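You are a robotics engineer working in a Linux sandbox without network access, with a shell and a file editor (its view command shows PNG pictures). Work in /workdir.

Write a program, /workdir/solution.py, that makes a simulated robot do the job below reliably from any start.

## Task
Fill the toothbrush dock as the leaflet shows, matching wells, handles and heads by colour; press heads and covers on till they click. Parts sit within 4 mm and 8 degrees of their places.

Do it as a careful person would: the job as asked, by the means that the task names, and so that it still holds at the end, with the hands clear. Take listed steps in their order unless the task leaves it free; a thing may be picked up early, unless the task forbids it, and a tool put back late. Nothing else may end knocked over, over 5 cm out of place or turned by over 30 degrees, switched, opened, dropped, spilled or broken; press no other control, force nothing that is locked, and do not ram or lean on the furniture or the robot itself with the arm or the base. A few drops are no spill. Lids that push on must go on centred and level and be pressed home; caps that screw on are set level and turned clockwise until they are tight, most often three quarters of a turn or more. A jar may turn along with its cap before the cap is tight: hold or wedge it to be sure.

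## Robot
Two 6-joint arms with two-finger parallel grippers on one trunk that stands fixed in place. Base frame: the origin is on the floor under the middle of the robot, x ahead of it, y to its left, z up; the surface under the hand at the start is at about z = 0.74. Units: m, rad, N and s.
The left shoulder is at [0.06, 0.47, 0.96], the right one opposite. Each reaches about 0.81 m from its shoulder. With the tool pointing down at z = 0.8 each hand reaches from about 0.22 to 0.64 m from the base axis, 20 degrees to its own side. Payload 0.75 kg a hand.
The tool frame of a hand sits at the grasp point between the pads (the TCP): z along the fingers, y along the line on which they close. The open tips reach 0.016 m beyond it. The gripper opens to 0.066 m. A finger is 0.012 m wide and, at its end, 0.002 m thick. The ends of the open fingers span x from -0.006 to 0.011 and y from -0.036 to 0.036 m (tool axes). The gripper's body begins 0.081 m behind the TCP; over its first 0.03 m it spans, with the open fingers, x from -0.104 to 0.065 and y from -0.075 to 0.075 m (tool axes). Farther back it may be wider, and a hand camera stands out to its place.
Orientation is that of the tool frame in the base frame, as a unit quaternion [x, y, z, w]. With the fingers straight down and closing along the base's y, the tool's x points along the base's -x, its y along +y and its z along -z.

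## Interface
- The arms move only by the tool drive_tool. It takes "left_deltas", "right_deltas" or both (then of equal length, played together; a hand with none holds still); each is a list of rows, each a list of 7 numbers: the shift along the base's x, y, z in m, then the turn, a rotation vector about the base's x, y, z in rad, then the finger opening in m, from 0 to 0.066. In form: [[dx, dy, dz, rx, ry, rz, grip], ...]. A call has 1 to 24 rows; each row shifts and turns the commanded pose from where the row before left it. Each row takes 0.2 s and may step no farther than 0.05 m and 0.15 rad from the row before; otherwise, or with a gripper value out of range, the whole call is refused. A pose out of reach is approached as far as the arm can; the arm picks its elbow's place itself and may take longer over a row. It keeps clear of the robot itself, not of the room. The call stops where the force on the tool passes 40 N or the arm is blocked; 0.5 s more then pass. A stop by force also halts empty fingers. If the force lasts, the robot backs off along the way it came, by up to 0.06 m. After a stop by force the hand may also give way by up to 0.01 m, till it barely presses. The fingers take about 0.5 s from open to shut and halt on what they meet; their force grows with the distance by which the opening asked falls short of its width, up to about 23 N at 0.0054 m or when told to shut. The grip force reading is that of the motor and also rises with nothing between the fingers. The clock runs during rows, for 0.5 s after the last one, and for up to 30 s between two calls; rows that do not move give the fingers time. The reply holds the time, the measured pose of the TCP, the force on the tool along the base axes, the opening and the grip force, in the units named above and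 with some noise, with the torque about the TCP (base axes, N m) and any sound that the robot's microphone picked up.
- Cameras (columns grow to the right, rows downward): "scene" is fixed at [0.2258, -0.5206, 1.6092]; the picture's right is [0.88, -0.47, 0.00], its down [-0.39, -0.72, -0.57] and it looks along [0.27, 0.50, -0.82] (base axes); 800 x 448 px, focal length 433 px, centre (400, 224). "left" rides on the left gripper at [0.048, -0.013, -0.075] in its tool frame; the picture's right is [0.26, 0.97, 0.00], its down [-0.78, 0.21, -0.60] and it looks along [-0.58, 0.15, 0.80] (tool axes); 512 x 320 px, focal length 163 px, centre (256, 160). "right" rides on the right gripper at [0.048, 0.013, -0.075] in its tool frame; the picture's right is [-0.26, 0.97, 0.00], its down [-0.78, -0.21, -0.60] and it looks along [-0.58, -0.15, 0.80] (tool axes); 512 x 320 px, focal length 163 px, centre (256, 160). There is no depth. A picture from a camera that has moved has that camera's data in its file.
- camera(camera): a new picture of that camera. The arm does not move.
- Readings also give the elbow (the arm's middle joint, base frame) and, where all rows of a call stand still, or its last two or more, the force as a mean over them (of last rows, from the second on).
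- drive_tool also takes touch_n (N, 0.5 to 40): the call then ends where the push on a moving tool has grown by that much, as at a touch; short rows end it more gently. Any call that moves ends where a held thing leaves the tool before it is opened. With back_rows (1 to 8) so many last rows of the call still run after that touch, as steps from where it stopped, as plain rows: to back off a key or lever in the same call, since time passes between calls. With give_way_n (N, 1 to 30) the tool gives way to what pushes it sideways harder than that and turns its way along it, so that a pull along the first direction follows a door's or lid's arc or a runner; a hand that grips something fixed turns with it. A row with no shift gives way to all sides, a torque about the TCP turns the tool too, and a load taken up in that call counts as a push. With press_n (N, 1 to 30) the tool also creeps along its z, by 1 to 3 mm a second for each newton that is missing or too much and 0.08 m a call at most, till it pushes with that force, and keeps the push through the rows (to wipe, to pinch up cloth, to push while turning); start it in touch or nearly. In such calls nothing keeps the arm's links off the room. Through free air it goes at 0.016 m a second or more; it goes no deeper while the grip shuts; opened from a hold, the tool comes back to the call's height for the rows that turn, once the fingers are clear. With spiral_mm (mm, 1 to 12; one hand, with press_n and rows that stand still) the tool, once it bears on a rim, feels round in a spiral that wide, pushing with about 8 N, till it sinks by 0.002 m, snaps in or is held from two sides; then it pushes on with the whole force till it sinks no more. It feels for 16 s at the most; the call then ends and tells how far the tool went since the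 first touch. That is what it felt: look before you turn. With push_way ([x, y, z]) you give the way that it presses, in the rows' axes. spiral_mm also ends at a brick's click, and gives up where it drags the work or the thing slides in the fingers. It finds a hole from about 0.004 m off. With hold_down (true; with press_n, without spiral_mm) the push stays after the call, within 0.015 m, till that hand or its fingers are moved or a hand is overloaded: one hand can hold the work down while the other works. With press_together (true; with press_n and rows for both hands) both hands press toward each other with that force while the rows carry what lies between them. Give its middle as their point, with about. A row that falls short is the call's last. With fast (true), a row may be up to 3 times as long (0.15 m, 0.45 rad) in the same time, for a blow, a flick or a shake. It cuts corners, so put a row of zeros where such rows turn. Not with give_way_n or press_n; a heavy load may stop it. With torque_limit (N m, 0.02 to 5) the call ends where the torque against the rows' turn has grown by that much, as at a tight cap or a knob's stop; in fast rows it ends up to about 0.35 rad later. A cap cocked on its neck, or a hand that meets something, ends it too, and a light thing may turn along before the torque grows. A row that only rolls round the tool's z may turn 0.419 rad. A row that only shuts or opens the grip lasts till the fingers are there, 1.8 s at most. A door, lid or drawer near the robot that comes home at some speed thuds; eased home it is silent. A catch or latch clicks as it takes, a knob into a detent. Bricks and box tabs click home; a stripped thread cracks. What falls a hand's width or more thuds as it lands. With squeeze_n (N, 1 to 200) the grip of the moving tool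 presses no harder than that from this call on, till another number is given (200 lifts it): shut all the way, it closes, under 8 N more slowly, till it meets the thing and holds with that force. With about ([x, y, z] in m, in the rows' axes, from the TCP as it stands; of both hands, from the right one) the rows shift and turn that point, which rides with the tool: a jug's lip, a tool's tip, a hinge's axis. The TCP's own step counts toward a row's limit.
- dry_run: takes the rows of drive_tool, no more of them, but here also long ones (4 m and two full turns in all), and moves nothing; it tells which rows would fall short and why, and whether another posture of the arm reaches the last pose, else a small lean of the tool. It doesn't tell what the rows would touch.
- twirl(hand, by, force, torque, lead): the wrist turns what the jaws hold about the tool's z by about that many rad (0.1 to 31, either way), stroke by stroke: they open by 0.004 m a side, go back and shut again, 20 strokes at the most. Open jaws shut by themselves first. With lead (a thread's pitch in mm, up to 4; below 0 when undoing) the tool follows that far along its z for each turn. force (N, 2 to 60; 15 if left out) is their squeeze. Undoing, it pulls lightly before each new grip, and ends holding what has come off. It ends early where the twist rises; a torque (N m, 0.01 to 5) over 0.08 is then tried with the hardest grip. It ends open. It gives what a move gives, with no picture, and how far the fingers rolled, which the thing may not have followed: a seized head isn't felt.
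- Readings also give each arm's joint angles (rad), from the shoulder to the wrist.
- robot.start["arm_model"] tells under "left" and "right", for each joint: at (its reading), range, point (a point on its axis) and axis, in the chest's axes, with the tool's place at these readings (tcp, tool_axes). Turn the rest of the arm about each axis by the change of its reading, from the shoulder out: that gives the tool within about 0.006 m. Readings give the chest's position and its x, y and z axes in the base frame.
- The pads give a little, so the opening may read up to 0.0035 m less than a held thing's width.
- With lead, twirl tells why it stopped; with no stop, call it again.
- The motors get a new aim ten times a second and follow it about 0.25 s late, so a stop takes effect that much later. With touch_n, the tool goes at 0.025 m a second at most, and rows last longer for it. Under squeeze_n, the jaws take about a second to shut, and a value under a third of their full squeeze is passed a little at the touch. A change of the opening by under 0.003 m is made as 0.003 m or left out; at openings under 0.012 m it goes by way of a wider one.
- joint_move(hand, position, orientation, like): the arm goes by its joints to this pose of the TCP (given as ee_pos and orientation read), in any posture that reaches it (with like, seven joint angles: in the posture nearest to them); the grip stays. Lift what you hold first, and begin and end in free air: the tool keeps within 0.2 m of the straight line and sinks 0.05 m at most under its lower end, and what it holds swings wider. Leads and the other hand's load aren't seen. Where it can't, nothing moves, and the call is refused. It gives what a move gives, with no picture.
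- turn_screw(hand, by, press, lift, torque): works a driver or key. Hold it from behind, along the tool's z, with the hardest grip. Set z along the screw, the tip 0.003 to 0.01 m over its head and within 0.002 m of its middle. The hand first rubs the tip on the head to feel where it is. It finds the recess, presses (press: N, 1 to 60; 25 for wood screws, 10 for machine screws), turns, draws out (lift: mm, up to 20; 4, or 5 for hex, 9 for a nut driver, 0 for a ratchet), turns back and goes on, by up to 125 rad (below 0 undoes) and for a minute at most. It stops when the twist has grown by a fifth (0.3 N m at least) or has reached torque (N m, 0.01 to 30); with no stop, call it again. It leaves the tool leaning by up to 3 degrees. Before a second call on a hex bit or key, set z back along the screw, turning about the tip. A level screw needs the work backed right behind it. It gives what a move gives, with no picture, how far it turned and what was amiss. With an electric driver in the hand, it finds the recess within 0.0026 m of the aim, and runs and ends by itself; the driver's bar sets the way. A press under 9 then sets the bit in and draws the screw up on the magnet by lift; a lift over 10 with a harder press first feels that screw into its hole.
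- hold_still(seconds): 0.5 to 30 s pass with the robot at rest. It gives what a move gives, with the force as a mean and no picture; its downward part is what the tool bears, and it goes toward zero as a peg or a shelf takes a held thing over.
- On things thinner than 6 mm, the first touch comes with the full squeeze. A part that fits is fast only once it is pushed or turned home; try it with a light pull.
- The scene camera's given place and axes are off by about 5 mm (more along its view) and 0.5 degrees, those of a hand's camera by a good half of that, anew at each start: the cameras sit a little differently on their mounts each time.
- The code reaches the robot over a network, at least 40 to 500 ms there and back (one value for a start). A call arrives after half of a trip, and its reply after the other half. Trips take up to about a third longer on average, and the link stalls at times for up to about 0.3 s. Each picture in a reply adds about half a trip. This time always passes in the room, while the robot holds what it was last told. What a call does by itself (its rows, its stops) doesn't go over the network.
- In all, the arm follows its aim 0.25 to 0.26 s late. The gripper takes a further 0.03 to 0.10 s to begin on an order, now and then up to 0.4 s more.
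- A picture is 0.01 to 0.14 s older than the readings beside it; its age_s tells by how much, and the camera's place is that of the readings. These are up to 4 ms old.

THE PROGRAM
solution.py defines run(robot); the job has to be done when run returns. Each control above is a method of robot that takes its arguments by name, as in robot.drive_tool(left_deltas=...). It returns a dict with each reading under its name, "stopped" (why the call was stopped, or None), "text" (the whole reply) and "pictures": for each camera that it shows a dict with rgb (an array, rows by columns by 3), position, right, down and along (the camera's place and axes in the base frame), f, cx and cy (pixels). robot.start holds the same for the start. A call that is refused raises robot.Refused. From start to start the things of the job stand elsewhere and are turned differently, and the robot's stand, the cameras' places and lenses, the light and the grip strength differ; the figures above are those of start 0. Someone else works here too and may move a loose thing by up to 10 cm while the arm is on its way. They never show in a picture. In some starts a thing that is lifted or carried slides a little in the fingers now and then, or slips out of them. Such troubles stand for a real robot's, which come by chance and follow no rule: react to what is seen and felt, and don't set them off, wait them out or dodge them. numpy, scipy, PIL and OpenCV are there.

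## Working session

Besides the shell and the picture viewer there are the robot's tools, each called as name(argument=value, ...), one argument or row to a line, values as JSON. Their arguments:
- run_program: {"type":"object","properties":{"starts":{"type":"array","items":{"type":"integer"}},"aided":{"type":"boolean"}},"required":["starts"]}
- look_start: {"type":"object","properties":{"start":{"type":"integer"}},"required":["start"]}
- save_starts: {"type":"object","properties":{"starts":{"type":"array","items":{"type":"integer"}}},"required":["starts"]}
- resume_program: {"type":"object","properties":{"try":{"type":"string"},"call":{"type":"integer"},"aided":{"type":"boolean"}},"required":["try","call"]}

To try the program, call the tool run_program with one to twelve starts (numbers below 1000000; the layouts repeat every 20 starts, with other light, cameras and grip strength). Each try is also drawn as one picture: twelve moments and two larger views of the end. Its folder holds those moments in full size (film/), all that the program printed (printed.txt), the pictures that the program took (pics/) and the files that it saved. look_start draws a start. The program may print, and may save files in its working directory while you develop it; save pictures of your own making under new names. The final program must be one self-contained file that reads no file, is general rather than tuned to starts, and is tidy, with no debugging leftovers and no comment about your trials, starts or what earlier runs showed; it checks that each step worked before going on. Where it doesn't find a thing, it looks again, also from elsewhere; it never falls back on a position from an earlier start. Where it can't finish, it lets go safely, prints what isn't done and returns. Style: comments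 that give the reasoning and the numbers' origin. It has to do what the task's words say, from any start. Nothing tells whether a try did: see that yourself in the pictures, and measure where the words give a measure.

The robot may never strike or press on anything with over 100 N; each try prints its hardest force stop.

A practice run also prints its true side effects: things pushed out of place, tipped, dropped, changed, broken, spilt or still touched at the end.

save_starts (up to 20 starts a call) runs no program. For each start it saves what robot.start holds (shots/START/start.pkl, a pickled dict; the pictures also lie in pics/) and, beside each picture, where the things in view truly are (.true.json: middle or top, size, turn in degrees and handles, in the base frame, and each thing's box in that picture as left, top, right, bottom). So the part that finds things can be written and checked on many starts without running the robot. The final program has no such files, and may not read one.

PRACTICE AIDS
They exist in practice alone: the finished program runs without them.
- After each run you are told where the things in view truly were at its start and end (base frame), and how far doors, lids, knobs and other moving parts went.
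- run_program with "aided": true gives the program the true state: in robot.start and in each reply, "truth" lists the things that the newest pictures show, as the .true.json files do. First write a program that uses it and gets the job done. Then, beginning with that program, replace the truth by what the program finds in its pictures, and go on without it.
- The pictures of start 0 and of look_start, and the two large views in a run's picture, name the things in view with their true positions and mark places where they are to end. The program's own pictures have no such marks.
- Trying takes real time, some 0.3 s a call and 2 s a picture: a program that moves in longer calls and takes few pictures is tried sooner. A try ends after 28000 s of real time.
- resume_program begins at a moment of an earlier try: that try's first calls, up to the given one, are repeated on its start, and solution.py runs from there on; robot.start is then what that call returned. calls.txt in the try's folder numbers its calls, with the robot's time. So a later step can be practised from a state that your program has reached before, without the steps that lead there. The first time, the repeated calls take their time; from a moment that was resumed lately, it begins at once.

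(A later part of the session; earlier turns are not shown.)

run_program(
  starts=[109,110,112,115,116,117,118,119,106,108,113,103],
)

```text
start 109: the program ran to its end; ended at 1507 s after 729 calls; force stops 0; side effects: none; picture: runs/026_start109/film.png
truly, at the start (base frame, m): toothbrush dock middle [0.607, 0.056, 0.758], turned -75.0 degrees; blue toothbrush handle middle [0.545, 0.361, 0.817], turned -88.0 degrees; pink toothbrush handle middle [0.542, 0.433, 0.817], turned -88.0 degrees; green toothbrush handle middle [0.548, 0.289, 0.817], turned -88.0 degrees; yellow toothbrush handle middle [0.481, 0.322, 0.817], turned -88.0 degrees; toothpaste pump middle [0.462, 0.267, 0.811], turned -40.0 degrees; blue brush head middle [0.488, -0.19, 0.782], turned -90.0 degrees; brush cover middle [0.424, -0.159, 0.757], turned 112.0 degrees; pink brush head middle [0.488, -0.29, 0.782], turned -90.0 degrees; brush cover middle [0.445, -0.12, 0.759], turned 127.0 degrees; green brush head middle [0.488, -0.14, 0.782], turned -90.0 degrees; brush cover middle [0.557, -0.386, 0.753], turned 133.0 degrees; yellow brush head middle [0.488, -0.24, 0.782], turned -90.0 degrees; brush cover middle [0.468, -0.345, 0.753], turned -74.0 degrees; brush head board middle [0.52, -0.215, 0.749], turned -90.0 degrees; handle board middle [0.512, 0.359, 0.744], turned -88.0 degrees
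truly, at the end (base frame, m): toothbrush dock middle [0.607, 0.056, 0.758], turned -75.0 degrees; blue toothbrush handle middle [0.578, 0.166, 0.821], turned -109.0 degrees; pink toothbrush handle middle [0.592, 0.114, 0.821], turned -88.0 degrees; green toothbrush handle middle [0.606, 0.06, 0.821], turned 167.0 degrees; yellow toothbrush handle middle [0.619, 0.008, 0.821], turned -78.0 degrees; toothpaste pump middle [0.636, -0.052, 0.815], turned -83.0 degrees; blue brush head middle [0.578, 0.166, 0.907], turned -89.0 degrees; brush cover middle [0.619, 0.008, 0.906], turned 146.0 degrees; pink brush head middle [0.592, 0.114, 0.907], turned -37.0 degrees; brush cover middle [0.606, 0.06, 0.906], turned -102.0 degrees; green brush head middle [0.606, 0.06, 0.907], turned -74.0 degrees; brush cover middle [0.578, 0.166, 0.906], turned 49.0 degrees; yellow brush head middle [0.619, 0.008, 0.907], turned -54.0 degrees; brush cover middle [0.592, 0.114, 0.906], turned -107.0 degrees; handle board middle [0.512, 0.359, 0.744], turned -88.0 degrees
the dock is filled

start 110: the program ran to its end; ended at 1377 s after 729 calls; force stops 0; side effects: none; picture: runs/026_start110/film.png
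truly, at the start (base frame, m): toothbrush dock middle [0.541, -0.078, 0.758], turned 9.0 degrees; blue toothbrush handle middle [0.616, 0.26, 0.817], turned -87.0 degrees; pink toothbrush handle middle [0.612, 0.332, 0.817], turned -87.0 degrees; green toothbrush handle middle [0.62, 0.188, 0.817], turned -87.0 degrees; yellow toothbrush handle middle [0.552, 0.22, 0.817], turned -87.0 degrees; toothpaste pump middle [0.522, 0.45, 0.757], turned 4.0 degrees; blue brush head middle [0.528, -0.289, 0.782], turned -85.0 degrees; brush cover middle [0.55, -0.141, 0.753], turned -86.0 degrees; pink brush head middle [0.538, -0.388, 0.782], turned -85.0 degrees; brush cover middle [0.468, -0.323, 0.753], turned -147.0 degrees; green brush head middle [0.524, -0.239, 0.782], turned -85.0 degrees; brush cover middle [0.597, -0.333, 0.79], turned -85.0 degrees; yellow brush head middle [0.533, -0.339, 0.782], turned -85.0 degrees; brush cover middle [0.624, -0.441, 0.757], turned -19.0 degrees; brush head board middle [0.563, -0.311, 0.749], turned -85.0 degrees
truly, at the end (base frame, m): toothbrush dock middle [0.541, -0.078, 0.758], turned 9.0 degrees; blue toothbrush handle middle [0.428, -0.096, 0.821], turned -152.0 degrees; pink toothbrush handle middle [0.481, -0.086, 0.821], turned -154.0 degrees; green toothbrush handle middle [0.537, -0.079, 0.821], turned -141.0 degrees; yellow toothbrush handle middle [0.59, -0.07, 0.821], turned -91.0 degrees; toothpaste pump middle [0.652, -0.062, 0.815], turned 168.0 degrees; blue brush head middle [0.428, -0.096, 0.907], turned -83.0 degrees; brush cover middle [0.481, -0.086, 0.906], turned -77.0 degrees; pink brush head middle [0.481, -0.086, 0.907], turned -28.0 degrees; brush cover middle [0.428, -0.096, 0.906],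 turned 53.0 degrees; green brush head middle [0.537, -0.079, 0.907], turned -26.0 degrees; brush cover middle [0.537, -0.079, 0.906], turned -91.0 degrees; yellow brush head middle [0.59, -0.07, 0.907], turned -136.0 degrees; brush cover middle [0.59, -0.07, 0.906], turned -116.0 degrees
looking again, since the cover is not where it was
looking again, since the right arm fell short: stopped in row 22 (right hand): the held thing left the tool; the commanded pose is now the measured one
looking again, since the pump is not where it was
the dock is filled

start 112: the program ran to its end; ended at 1275 s after 618 calls; force stops 0; side effects: none; picture: runs/026_start112/film.png
truly, at the start (base frame, m): toothbrush dock middle [0.493, 0.067, 0.758], turned 37.0 degrees; blue toothbrush handle middle [0.563, 0.313, 0.817], turned -91.0 degrees; pink toothbrush handle middle [0.564, 0.385, 0.817], turned -91.0 degrees; green toothbrush handle middle [0.561, 0.241, 0.817], turned -91.0 degrees; yellow toothbrush handle middle [0.496, 0.278, 0.817], turned -91.0 degrees; toothpaste pump middle [0.439, 0.413, 0.803], turned -126.0 degrees; blue brush head middle [0.5, -0.214, 0.782], turned -83.0 degrees; brush cover middle [0.557, -0.157, 0.79], turned -83.0 degrees; pink brush head middle [0.512, -0.313, 0.782], turned -83.0 degrees; brush cover middle [0.543, -0.404, 0.753], turned 6.0 degrees; green brush head middle [0.494, -0.164, 0.782], turned -83.0 degrees; brush cover middle [0.385, -0.086, 0.753], turned 132.0 degrees; yellow brush head middle [0.506, -0.264, 0.782], turned -83.0 degrees; brush cover middle [0.392, -0.318, 0.753], turned -117.0 degrees; brush head board middle [0.534, -0.235, 0.749], turned -83.0 degrees; handle board middle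 [0.53, 0.313, 0.744], turned -91.0 degrees
truly, at the end (base frame, m): toothbrush dock middle [0.493, 0.067, 0.758], turned 37.0 degrees; blue toothbrush handle middle [0.401, -0.002, 0.821], turned -138.0 degrees; pink toothbrush handle middle [0.445, 0.031, 0.821], turned -111.0 degrees; green toothbrush handle middle [0.489, 0.063, 0.821], turned -127.0 degrees; yellow toothbrush handle middle [0.533, 0.098, 0.821], turned -102.0 degrees; toothpaste pump middle [0.582, 0.135, 0.815], turned -144.0 degrees; blue brush head middle [0.401, -0.002, 0.907], turned -44.0 degrees; brush cover middle [0.533, 0.098, 0.906], turned -71.0 degrees; pink brush head middle [0.445, 0.031, 0.907], turned -22.0 degrees; brush cover middle [0.445, 0.031, 0.906], turned -74.0 degrees; green brush head middle [0.489, 0.063, 0.907], turned -17.0 degrees; brush cover middle [0.401, -0.002, 0.906], turned -42.0 degrees; yellow brush head middle [0.533, 0.098, 0.907], turned -19.0 degrees; brush cover middle [0.489, 0.063, 0.906], turned 56.0 degrees; handle board middle [0.53, 0.313, 0.744], turned -91.0 degrees
looking again, since the right arm fell short: stopped in row 5 (right hand): the held thing left the tool; the commanded pose is now the measured one
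the dock is filled

start 115: the program ran to its end; ended at 1010 s after 544 calls; force stops 0; side effects: none; picture: runs/026_start115/film.png
truly, at the start (base frame, m): toothbrush dock middle [0.514, 0.087, 0.758], turned 145.0 degrees; blue toothbrush handle middle [0.571, 0.347, 0.817], turned -89.0 degrees; pink toothbrush handle middle [0.569, 0.419, 0.817], turned -89.0 degrees; green toothbrush handle middle [0.572, 0.275, 0.817], turned -89.0 degrees; yellow toothbrush handle middle [0.505, 0.31, 0.817], turned -89.0 degrees; toothpaste pump middle [0.431, 0.325, 0.803], turned 164.0 degrees; blue brush head middle [0.488, -0.19, 0.782], turned -90.0 degrees; brush cover middle [0.552, -0.14, 0.79], turned -90.0 degrees; pink brush head middle [0.488, -0.29, 0.782], turned -90.0 degrees; brush cover middle [0.578, -0.293, 0.76], turned 132.0 degrees; green brush head middle [0.488, -0.14, 0.782], turned -90.0 degrees; brush cover middle [0.43, -0.154, 0.753], turned 107.0 degrees; yellow brush head middle [0.488, -0.24, 0.782], turned -90.0 degrees; brush cover middle [0.429, -0.326, 0.753], turned 82.0 degrees; brush head board middle [0.52, -0.215, 0.749], turned -90.0 degrees
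truly, at the end (base frame, m): toothbrush dock middle [0.514, 0.087, 0.758], turned 145.0 degrees; blue toothbrush handle middle [0.608, 0.019, 0.821], turned -52.0 degrees; pink toothbrush handle middle [0.563, 0.052, 0.821], turned -152.0 degrees; green toothbrush handle middle [0.518, 0.085, 0.821], turned -119.0 degrees; yellow toothbrush handle middle [0.473, 0.115, 0.821], turned -111.0 degrees; toothpaste pump middle [0.422, 0.152, 0.815], turned 153.0 degrees; blue brush head middle [0.608, 0.019, 0.907], turned -60.0 degrees; brush cover middle [0.608, 0.019, 0.906], turned -50.0 degrees; pink brush head middle [0.563, 0.052, 0.907], turned -46.0 degrees; brush cover middle [0.473, 0.115, 0.906], turned -112.0 degrees; green brush head middle [0.518, 0.085, 0.907], turned -41.0 degrees; brush cover middle [0.518, 0.085, 0.906], turned -126.0 degrees; yellow brush head middle [0.473, 0.115, 0.907], turned -39.0 degrees; brush cover middle [0.563, 0.052, 0.906], turned -151.0 degrees; handle board middle [0.538, 0.346, 0.744], turned -89.0 degrees
the dock is filled

start 116: the program ran to its end; ended at 1255 s after 559 calls; force stops 0; side effects: none; picture: runs/026_start116/film.png
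truly, at the start (base frame, m): toothbrush dock middle [0.544, 0.048, 0.758], turned 33.0 degrees; blue toothbrush handle middle [0.568, 0.356, 0.817], turned -96.0 degrees; pink toothbrush handle middle [0.576, 0.428, 0.817], turned -96.0 degrees; green toothbrush handle middle [0.561, 0.284, 0.817], turned -96.0 degrees; yellow toothbrush handle middle [0.499, 0.327, 0.817], turned -96.0 degrees; toothpaste pump middle [0.464, 0.236, 0.803], turned 40.0 degrees; blue brush head middle [0.498, -0.193, 0.782], turned -96.0 degrees; brush cover middle [0.456, -0.086, 0.752], turned 70.0 degrees; pink brush head middle [0.488, -0.293, 0.782], turned -96.0 degrees; brush cover middle [0.596, -0.061, 0.753], turned 30.0 degrees; green brush head middle [0.504, -0.143, 0.782], turned -96.0 degrees; brush cover middle [0.597, -0.421, 0.753], turned -45.0 degrees; yellow brush head middle [0.493, -0.243, 0.782], turned -96.0 degrees; brush cover middle [0.52, -0.298, 0.761], turned 144.0 degrees; brush head board middle [0.528, -0.221, 0.749], turned -96.0 degrees
truly, at the end (base frame, m): toothbrush dock middle [0.544, 0.048, 0.758], turned 33.0 degrees; blue toothbrush handle middle [0.448, -0.014, 0.821], turned -114.0 degrees; pink toothbrush handle middle [0.493, 0.015, 0.821], turned -105.0 degrees; green toothbrush handle middle [0.539, 0.045, 0.821], turned 178.0 degrees; yellow toothbrush handle middle [0.587, 0.074, 0.821], turned -73.0 degrees; toothpaste pump middle [0.638, 0.109, 0.815], turned 27.0 degrees; blue brush head middle [0.448, -0.014, 0.907], turned -75.0 degrees; brush cover middle [0.448, -0.014, 0.906], turned 160.0 degrees; pink brush head middle [0.493, 0.015, 0.907], turned -10.0 degrees; brush cover middle [0.587, 0.074, 0.906], turned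 -153.0 degrees; green brush head middle [0.539, 0.045, 0.907], turned -35.0 degrees; brush cover middle [0.493, 0.015, 0.906], turned 54.0 degrees; yellow brush head middle [0.587, 0.074, 0.907], turned -49.0 degrees; brush cover middle [0.539, 0.045, 0.906], turned -102.0 degrees; handle board middle [0.536, 0.359, 0.744], turned -96.0 degrees
the dock is filled

start 117: the program ran to its end; ended at 1236 s after 677 calls; force stops 0; side effects: none; picture: runs/026_start117/film.png
truly, at the start (base frame, m): toothbrush dock middle [0.537, 0.025, 0.758], turned -169.0 degrees; blue toothbrush handle middle [0.552, 0.354, 0.817], turned -82.0 degrees; pink toothbrush handle middle [0.541, 0.425, 0.817], turned -82.0 degrees; green toothbrush handle middle [0.562, 0.283, 0.817], turned -82.0 degrees; yellow toothbrush handle middle [0.492, 0.308, 0.817], turned -82.0 degrees; toothpaste pump middle [0.465, 0.382, 0.811], turned 31.0 degrees; blue brush head middle [0.488, -0.19, 0.782], turned -90.0 degrees; brush cover middle [0.679, -0.39, 0.753], turned 146.0 degrees; pink brush head middle [0.488, -0.29, 0.782], turned -90.0 degrees; brush cover middle [0.405, -0.159, 0.753], turned 137.0 degrees; green brush head middle [0.488, -0.14, 0.782], turned -90.0 degrees; brush cover middle [0.526, -0.298, 0.761], turned -170.0 degrees; yellow brush head middle [0.488, -0.24, 0.782], turned -90.0 degrees; brush cover middle [0.384, -0.097, 0.753], turned 12.0 degrees; brush head board middle [0.52, -0.215, 0.749], turned -90.0 degrees; handle board middle [0.519, 0.349, 0.744], turned -82.0 degrees
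truly, at the end (base frame, m): toothbrush dock middle [0.537, 0.025, 0.758], turned -169.0 degrees; blue toothbrush handle middle [0.649, 0.046, 0.821], turned -50.0 degrees; pink toothbrush handle middle [0.597, 0.036, 0.821], turned -23.0 degrees; green toothbrush handle middle [0.541, 0.026, 0.821], turned -40.0 degrees; yellow toothbrush handle middle [0.488, 0.015, 0.821], turned -97.0 degrees; toothpaste pump middle [0.426, 0.004, 0.815], turned 5.0 degrees; blue brush head middle [0.649, 0.046, 0.907], turned 40.0 degrees; brush cover middle [0.488, 0.015, 0.906], turned 72.0 degrees; pink brush head middle [0.597, 0.036, 0.907], turned -59.0 degrees; brush cover middle [0.541, 0.026, 0.906], turned -137.0 degrees; green brush head middle [0.541, 0.026, 0.907], turned -17.0 degrees; brush cover middle [0.649, 0.046, 0.906], turned -91.0 degrees; yellow brush head middle [0.488, 0.015, 0.907], turned -152.0 degrees; brush cover middle [0.597, 0.036, 0.906], turned 123.0 degrees; handle board middle [0.519, 0.349, 0.744], turned -82.0 degrees
looking again, since the cover is not where it was
looking again, since the right arm fell short: stopped in row 9 (right hand): the held thing left the tool; the commanded pose is now the measured one
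the dock is filled

start 118: the program ran to its end; ended at 995 s after 541 calls; force stops 0; side effects: none; picture: runs/026_start118/film.png
truly, at the start (base frame, m): toothbrush dock middle [0.514, 0.084, 0.758], turned 160.0 degrees; blue toothbrush handle middle [0.545, 0.37, 0.817], turned -90.0 degrees; pink toothbrush handle middle [0.545, 0.442, 0.817], turned -90.0 degrees; green toothbrush handle middle [0.544, 0.298, 0.817], turned -90.0 degrees; toothpaste pump middle [0.428, 0.425, 0.803], turned 102.0 degrees; blue brush head middle [0.488, -0.191, 0.782], turned -92.0 degrees; brush cover middle [0.483, -0.353, 0.753], turned 37.0 degrees; pink brush head middle [0.485, -0.291, 0.782], turned -92.0 degrees; brush cover middle [0.424, -0.317, 0.753], turned 146.0 degrees; green brush head middle [0.49, -0.141, 0.782], turned -92.0 degrees; brush cover middle [0.575, -0.226, 0.76], turned 70.0 degrees; yellow brush head middle [0.486, -0.241, 0.782], turned -92.0 degrees; brush cover middle [0.557, -0.332, 0.757], turned -12.0 degrees; brush head board middle [0.519, -0.217, 0.749], turned -92.0 degrees; handle board middle [0.512, 0.37, 0.744], turned -90.0 degrees
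truly, at the end (base frame, m): toothbrush dock middle [0.514, 0.084, 0.758], turned 160.0 degrees; blue toothbrush handle middle [0.622, 0.044, 0.821], turned -50.0 degrees; pink toothbrush handle middle [0.571, 0.063, 0.821], turned -90.0 degrees; green toothbrush handle middle [0.518, 0.082, 0.821], turned -136.0 degrees; yellow toothbrush handle middle [0.468, 0.102, 0.821], turned -109.0 degrees; toothpaste pump middle [0.408, 0.123, 0.815], turned 47.0 degrees; blue brush head middle [0.622, 0.044, 0.907], turned -69.0 degrees; brush cover middle [0.622, 0.044, 0.906], turned -133.0 degrees; pink brush head middle [0.571, 0.063, 0.907], turned -103.0 degrees; brush cover middle [0.518, 0.082, 0.906], turned -127.0 degrees; green brush head middle [0.518, 0.082, 0.907], turned -96.0 degrees; brush cover middle [0.468, 0.102, 0.906], turned -94.0 degrees; yellow brush head middle [0.468, 0.102, 0.907], turned -62.0 degrees; brush cover middle [0.571, 0.063, 0.906], turned -136.0 degrees; handle board middle [0.512, 0.37, 0.744], turned -90.0 degrees
the dock is filled

start 119: the program ran to its end; ended at 1203 s after 574 calls; force stops 0; side effects: none; picture: runs/026_start119/film.png
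truly, at the start (base frame, m): toothbrush dock middle [0.51, 0.003, 0.758], turned -149.0 degrees; blue toothbrush handle middle [0.563, 0.259, 0.817], turned -85.0 degrees; pink toothbrush handle middle [0.557, 0.331, 0.817], turned -85.0 degrees; green toothbrush handle middle [0.569, 0.188, 0.817], turned -85.0 degrees; yellow toothbrush handle middle [0.5, 0.218, 0.817], turned -85.0 degrees; toothpaste pump middle [0.487, 0.393, 0.803], turned 165.0 degrees; blue brush head middle [0.492, -0.278, 0.782], turned -93.0 degrees; brush cover middle [0.58, -0.227, 0.76], turned 166.0 degrees; pink brush head middle [0.487, -0.378, 0.782], turned -93.0 degrees; brush cover middle [0.671, -0.469, 0.753], turned 154.0 degrees; green brush head middle [0.495, -0.228, 0.782], turned -93.0 degrees; brush cover middle [0.439, -0.243, 0.758], turned -120.0 degrees; yellow brush head middle [0.49, -0.328, 0.782], turned -93.0 degrees; brush cover middle [0.489, -0.422, 0.753], turned 166.0 degrees; brush head board middle [0.523, -0.305, 0.749], turned -93.0 degrees; handle board middle [0.53, 0.257, 0.744], turned -85.0 degrees
truly, at the end (base frame, m): toothbrush dock middle [0.51, 0.003, 0.758], turned -149.0 degrees; blue toothbrush handle middle [0.61, 0.06, 0.821], turned -47.0 degrees; pink toothbrush handle middle [0.561, 0.034, 0.821], turned -32.0 degrees; green toothbrush handle middle [0.515, 0.006, 0.821], turned -127.0 degrees; yellow toothbrush handle middle [0.468, -0.022, 0.821], turned -69.0 degrees; toothpaste pump middle [0.413, -0.054, 0.815], turned 118.0 degrees; blue brush head middle [0.61, 0.06, 0.907], turned -66.0 degrees; brush cover middle [0.515, 0.006, 0.906], turned -138.0 degrees; pink brush head middle [0.561, 0.034, 0.907], turned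 -94.0 degrees; brush cover middle [0.561, 0.034, 0.906], turned 32.0 degrees; green brush head middle [0.515, 0.006, 0.907], turned -41.0 degrees; brush cover middle [0.61, 0.06, 0.906], turned 29.0 degrees; yellow brush head middle [0.468, -0.022, 0.907], turned -42.0 degrees; brush cover middle [0.468, -0.022, 0.906], turned -147.0 degrees; brush head board middle [0.521, -0.304, 0.749], turned -93.0 degrees
the dock is filled

start 106: the program ran to its end; ended at 1342 s after 708 calls; force stops 0; side effects: none; picture: runs/026_start106/film.png
truly, at the start (base frame, m): toothbrush dock middle [0.547, 0.049, 0.758], turned -141.0 degrees; blue toothbrush handle middle [0.542, 0.356, 0.817], turned -90.0 degrees; pink toothbrush handle middle [0.542, 0.428, 0.817], turned -90.0 degrees; green toothbrush handle middle [0.542, 0.284, 0.817], turned -90.0 degrees; yellow toothbrush handle middle [0.476, 0.32, 0.817], turned -90.0 degrees; toothpaste pump middle [0.455, 0.536, 0.757], turned -179.0 degrees; blue brush head middle [0.488, -0.19, 0.782], turned -90.0 degrees; brush cover middle [0.467, -0.33, 0.758], turned -141.0 degrees; pink brush head middle [0.488, -0.29, 0.782], turned -90.0 degrees; brush cover middle [0.528, -0.221, 0.76], turned 8.0 degrees; green brush head middle [0.488, -0.14, 0.782], turned -90.0 degrees; brush cover middle [0.425, -0.334, 0.753], turned 105.0 degrees; yellow brush head middle [0.488, -0.24, 0.782], turned -90.0 degrees; brush cover middle [0.527, -0.332, 0.759], turned -87.0 degrees; brush head board middle [0.52, -0.215, 0.749], turned -90.0 degrees; handle board middle [0.509, 0.356, 0.744], turned -90.0 degrees
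truly, at the end (base frame, m): toothbrush dock middle [0.547, 0.049, 0.758], turned -141.0 degrees; blue toothbrush handle middle [0.636, 0.122, 0.821], turned -44.0 degrees; pink toothbrush handle middle [0.594, 0.087, 0.821], turned -97.0 degrees; green toothbrush handle middle [0.551, 0.052, 0.821], turned -179.0 degrees; yellow toothbrush handle middle [0.509, 0.017, 0.821], turned -135.0 degrees; toothpaste pump middle [0.459, -0.021, 0.815], turned 125.0 degrees; blue brush head middle [0.636, 0.122, 0.907], turned 115.0 degrees; brush cover middle [0.551, 0.052, 0.906], turned -14.0 degrees; pink brush head middle [0.594, 0.087, 0.907], turned -171.0 degrees; brush cover middle [0.509, 0.017, 0.906], turned -111.0 degrees; green brush head middle [0.551, 0.052, 0.907], turned -116.0 degrees; brush cover middle [0.594, 0.087, 0.906], turned -50.0 degrees; yellow brush head middle [0.509, 0.017, 0.907], turned -29.0 degrees; brush cover middle [0.636, 0.122, 0.906], turned -21.0 degrees; handle board middle [0.509, 0.356, 0.744], turned -90.0 degrees
the dock is filled

start 108: the program ran to its end; ended at 1388 s after 650 calls; force stops 0; side effects: none; picture: runs/026_start108/film.png
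truly, at the start (base frame, m): toothbrush dock middle [0.581, 0.009, 0.758], turned -92.0 degrees; blue toothbrush handle middle [0.612, 0.305, 0.817], turned -88.0 degrees; pink toothbrush handle middle [0.609, 0.377, 0.817], turned -88.0 degrees; green toothbrush handle middle [0.615, 0.233, 0.817], turned -88.0 degrees; yellow toothbrush handle middle [0.547, 0.266, 0.817], turned -88.0 degrees; toothpaste pump middle [0.441, 0.111, 0.757], turned -80.0 degrees; blue brush head middle [0.522, -0.238, 0.782], turned -87.0 degrees; brush cover middle [0.602, -0.381, 0.756], turned -101.0 degrees; pink brush head middle [0.527, -0.338, 0.782], turned -87.0 degrees; brush cover middle [0.378, -0.215, 0.753], turned 180.0 degrees; green brush head middle [0.519, -0.188, 0.782], turned -87.0 degrees; brush cover middle [0.541, -0.378, 0.757], turned -27.0 degrees; yellow brush head middle [0.524, -0.288, 0.782], turned -87.0 degrees; brush cover middle [0.4, -0.306, 0.753], turned 157.0 degrees; brush head board middle [0.555, -0.261, 0.749], turned -87.0 degrees
truly, at the end (base frame, m): toothbrush dock middle [0.581, 0.009, 0.758], turned -92.0 degrees; blue toothbrush handle middle [0.585, 0.124, 0.821], turned -89.0 degrees; pink toothbrush handle middle [0.582, 0.069, 0.821], turned -91.0 degrees; green toothbrush handle middle [0.58, 0.014, 0.821], turned -160.0 degrees; yellow toothbrush handle middle [0.578, -0.041, 0.821], turned -79.0 degrees; toothpaste pump middle [0.576, -0.104, 0.815], turned 88.0 degrees; blue brush head middle [0.585, 0.124, 0.907], turned -2.0 degrees; brush cover middle [0.585, 0.124, 0.906], turned -143.0 degrees; pink brush head middle [0.582, 0.069, 0.907], turned -76.0 degrees; brush cover middle [0.578, -0.041, 0.906],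 turned -12.0 degrees; green brush head middle [0.58, 0.014, 0.907], turned -65.0 degrees; brush cover middle [0.58, 0.014, 0.906], turned -123.0 degrees; yellow brush head middle [0.578, -0.041, 0.907], turned 14.0 degrees; brush cover middle [0.582, 0.069, 0.906], turned -110.0 degrees
the dock is filled

start 113: the program ran to its end; ended at 1254 s after 661 calls; force stops 0; side effects: none; picture: runs/026_start113/film.png
truly, at the start (base frame, m): toothbrush dock middle [0.584, 0.091, 0.758], turned -15.0 degrees; blue toothbrush handle middle [0.606, 0.367, 0.817], turned -90.0 degrees; pink toothbrush handle middle [0.606, 0.439, 0.817], turned -90.0 degrees; green toothbrush handle middle [0.606, 0.295, 0.817], turned -90.0 degrees; yellow toothbrush handle middle [0.54, 0.331, 0.817], turned -90.0 degrees; toothpaste pump middle [0.481, 0.262, 0.803], turned -17.0 degrees; blue brush head middle [0.537, -0.193, 0.782], turned -91.0 degrees; brush cover middle [0.599, -0.093, 0.753], turned 173.0 degrees; pink brush head middle [0.534, -0.293, 0.782], turned -91.0 degrees; brush cover middle [0.581, -0.354, 0.753], turned -141.0 degrees; green brush head middle [0.538, -0.143, 0.782], turned -91.0 degrees; brush cover middle [0.628, -0.242, 0.761], turned 5.0 degrees; yellow brush head middle [0.535, -0.243, 0.782], turned -91.0 degrees; brush cover middle [0.534, -0.35, 0.753], turned -148.0 degrees; brush head board middle [0.568, -0.219, 0.749], turned -91.0 degrees
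truly, at the end (base frame, m): toothbrush dock middle [0.55, 0.079, 0.758], turned -7.0 degrees; blue toothbrush handle middle [0.435, 0.095, 0.821], turned -126.0 degrees; pink toothbrush handle middle [0.489, 0.087, 0.821], turned -113.0 degrees; green toothbrush handle middle [0.545, 0.08, 0.821], turned -123.0 degrees; yellow toothbrush handle middle [0.599, 0.073, 0.821], turned -53.0 degrees; toothpaste pump middle [0.661, 0.066, 0.815], turned -58.0 degrees; blue brush head middle [0.435, 0.095, 0.907], turned -115.0 degrees; brush cover middle [0.599, 0.073, 0.906], turned -66.0 degrees; pink brush head middle [0.489, 0.087, 0.907], turned -22.0 degrees; brush cover middle [0.545, 0.08, 0.906], turned -91.0 degrees; green brush head middle [0.545, 0.08, 0.907], turned -43.0 degrees; brush cover middle [0.489, 0.087, 0.906], turned -100.0 degrees; yellow brush head middle [0.599, 0.073, 0.907], turned -115.0 degrees; brush cover middle [0.435, 0.095, 0.906], turned -130.0 degrees; handle board middle [0.573, 0.367, 0.744], turned -90.0 degrees
the dock is filled

start 103: the program ran to its end; ended at 1764 s after 763 calls; force stops 0; side effects: none; picture: runs/026_start103/film.png
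truly, at the start (base frame, m): toothbrush dock middle [0.589, 0.123, 0.758], turned -86.0 degrees; blue toothbrush handle middle [0.618, 0.415, 0.817], turned -88.0 degrees; pink toothbrush handle middle [0.615, 0.487, 0.817], turned -88.0 degrees; green toothbrush handle middle [0.621, 0.343, 0.817], turned -88.0 degrees; yellow toothbrush handle middle [0.554, 0.376, 0.817], turned -88.0 degrees; toothpaste pump middle [0.523, 0.428, 0.811], turned 90.0 degrees; blue brush head middle [0.538, -0.14, 0.782], turned -90.0 degrees; brush cover middle [0.477, -0.068, 0.753], turned 82.0 degrees; pink brush head middle [0.538, -0.24, 0.782], turned -90.0 degrees; brush cover middle [0.571, -0.304, 0.753], turned 30.0 degrees; green brush head middle [0.538, -0.09, 0.782], turned -90.0 degrees; brush cover middle [0.513, -0.301, 0.753], turned 28.0 degrees; yellow brush head middle [0.538, -0.19, 0.782], turned -90.0 degrees; brush cover middle [0.607, -0.04, 0.752], turned 93.0 degrees; brush head board middle [0.57, -0.165, 0.749], turned -90.0 degrees
truly, at the end (base frame, m): toothbrush dock middle [0.587, 0.153, 0.758], turned -86.0 degrees; blue toothbrush handle middle [0.579, 0.268, 0.821], turned -114.0 degrees; pink toothbrush handle middle [0.583, 0.214, 0.821], turned -102.0 degrees; green toothbrush handle middle [0.586, 0.157, 0.821], turned -121.0 degrees; yellow toothbrush handle middle [0.591, 0.104, 0.821], turned -179.0 degrees; toothpaste pump middle [0.593, 0.041, 0.815], turned 86.0 degrees; blue brush head middle [0.579, 0.268, 0.907], turned 2.0 degrees; brush cover middle [0.586, 0.157, 0.906], turned 120.0 degrees; pink brush head middle [0.583, 0.214, 0.907], turned -101.0 degrees; brush cover middle [0.583, 0.214, 0.906], turned -63.0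 degrees; green brush head middle [0.586, 0.157, 0.907], turned -28.0 degrees; brush cover middle [0.591, 0.104, 0.906], turned -126.0 degrees; yellow brush head middle [0.591, 0.104, 0.907], turned -44.0 degrees; brush cover middle [0.579, 0.268, 0.906], turned -28.0 degrees; handle board middle [0.585, 0.413, 0.744], turned -88.0 degrees
the dock is filled
```

View /workdir/runs/026_start110/film.png

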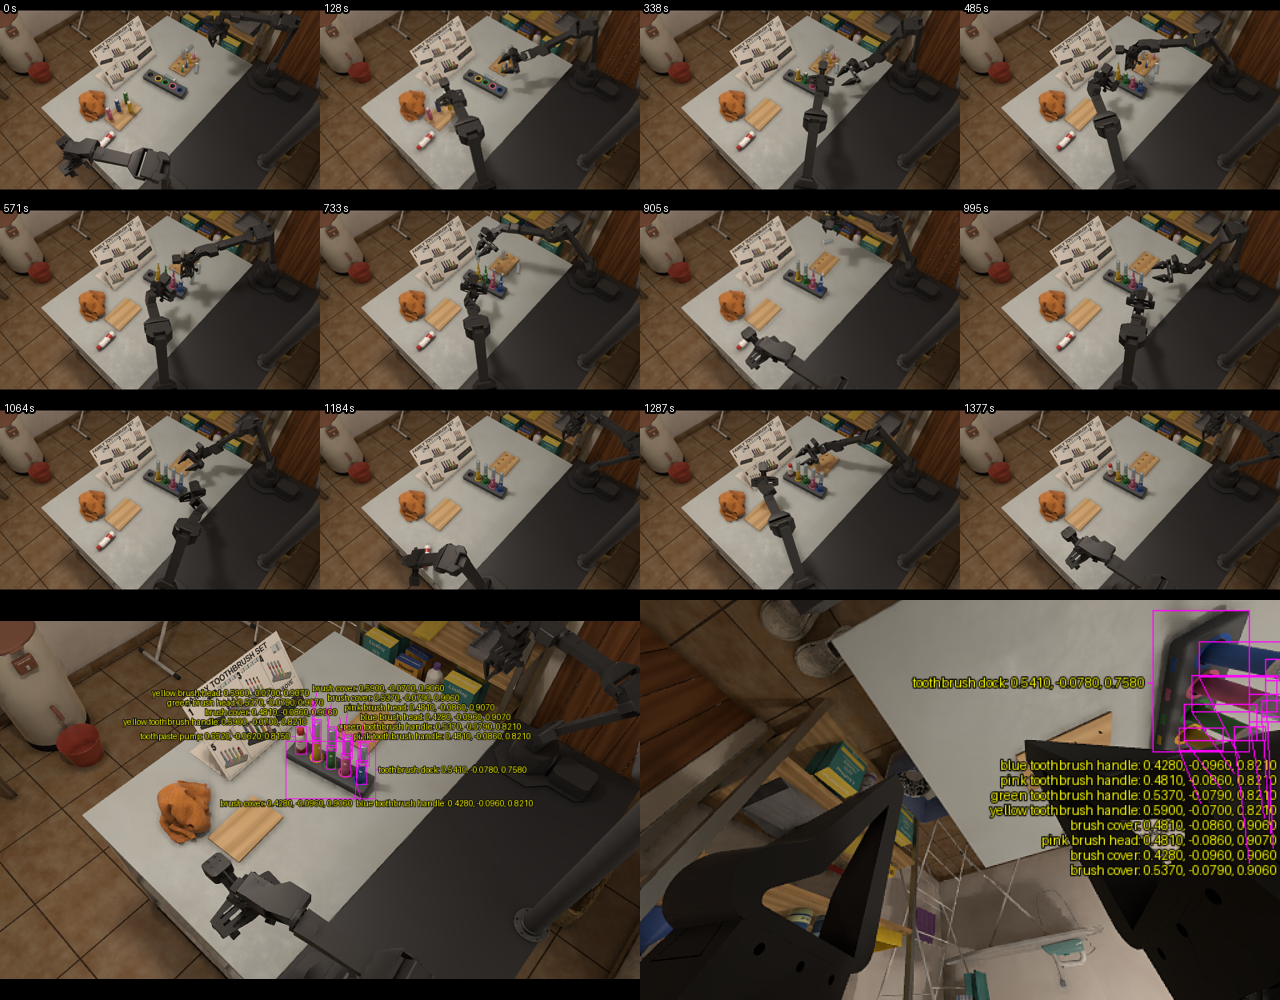

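```bash
cd /workdir; ls runs/026_start110 runs/026_start110/film; ls runs/026_start110/pics | head -5; ls runs/026_start110/pics | wc -l; for s in 110 112 117; do grep -v "camera$\|drive_tool$\|joint_move$" runs/026_start$s/calls.txt | head; done; df -h /workdir | tail -1
```

```text
runs/026_start110:
calls.txt
film
film.png
pics
printed.txt
solution.py

runs/026_start110/film:
00_0s.png
01_128s.png
02_338s.png
03_485s.png
04_571s.png
05_733s.png
06_905s.png
07_995s.png
08_1064s.png
09_1184s.png
10_1287s.png
11_1377s.png
000_left.json
000_left.png
000_right.json
000_right.png
000_scene.json
552
/dev/vda        252G   12G   70G  15% /
```

```bash
cd /workdir; cat > work/t64.py <<'E'
import numpy as np,sys
# start, dock x y yaw, blue, pink, green, yellow, pump (mm)
for l in sys.stdin:
    v=list(map(float,l.split())); a=np.radians(v[3]); w=np.array(v[1:3])+np.outer([-115,-60,-5,50,112],[np.cos(a),np.sin(a)])
    print(int(v[0]),np.round(np.linalg.norm(np.reshape(v[4:],(5,2))-w,axis=1),1))
E
python3 work/t64.py <<'E'
109 607 56 -75 578 166 592 114 606 60 619 8 636 -52
110 541 -78 9 428 -96 481 -86 537 -79 590 -70 652 -62
112 493 67 37 401 -2 445 31 489 63 533 98 582 135
115 514 87 145 608 19 563 52 518 85 473 115 422 152
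116 544 48 33 448 -14 493 15 539 45 587 74 638 109
117 537 25 -169 649 46 597 36 541 26 488 15 426 4
118 514 84 160 622 44 571 63 518 82 468 102 408 123
119 510 3 -149 610 60 561 34 515 6 468 -22 413 -54
106 547 49 -141 636 122 594 87 551 52 509 17 459 -21
108 581 9 -92 585 124 582 69 580 14 578 -41 576 -104
113 550 79 -7 435 95 489 87 545 80 599 73 661 66
103 587 153 -86 579 268 583 214 586 157 591 104 593 41
E
```

```text
109 [1.3 0.5 0.9 1.  0.2]
110 [0.6 1.6 1.  0.4 1.6]
112 [0.3 0.1 1.  0.9 0.7]
115 [2.  0.6 0.9 0.7 0.8]
116 [0.8 0.8 0.9 1.6 0.1]
117 [1.3 1.2 0.9 0.5 1.1]
118 [0.7 0.8 0.8 1.3 1. ]
119 [2.6 0.4 0.8 1.1 1.2]
106 [0.7 0.4 0.2 1.  1.1]
108 [0.1 1.1 1.2 1.3 1.5]
113 [2.2 1.6 0.4 0.6 0.7]
103 [0.3 1.2 1.2 1.  1.8]
```

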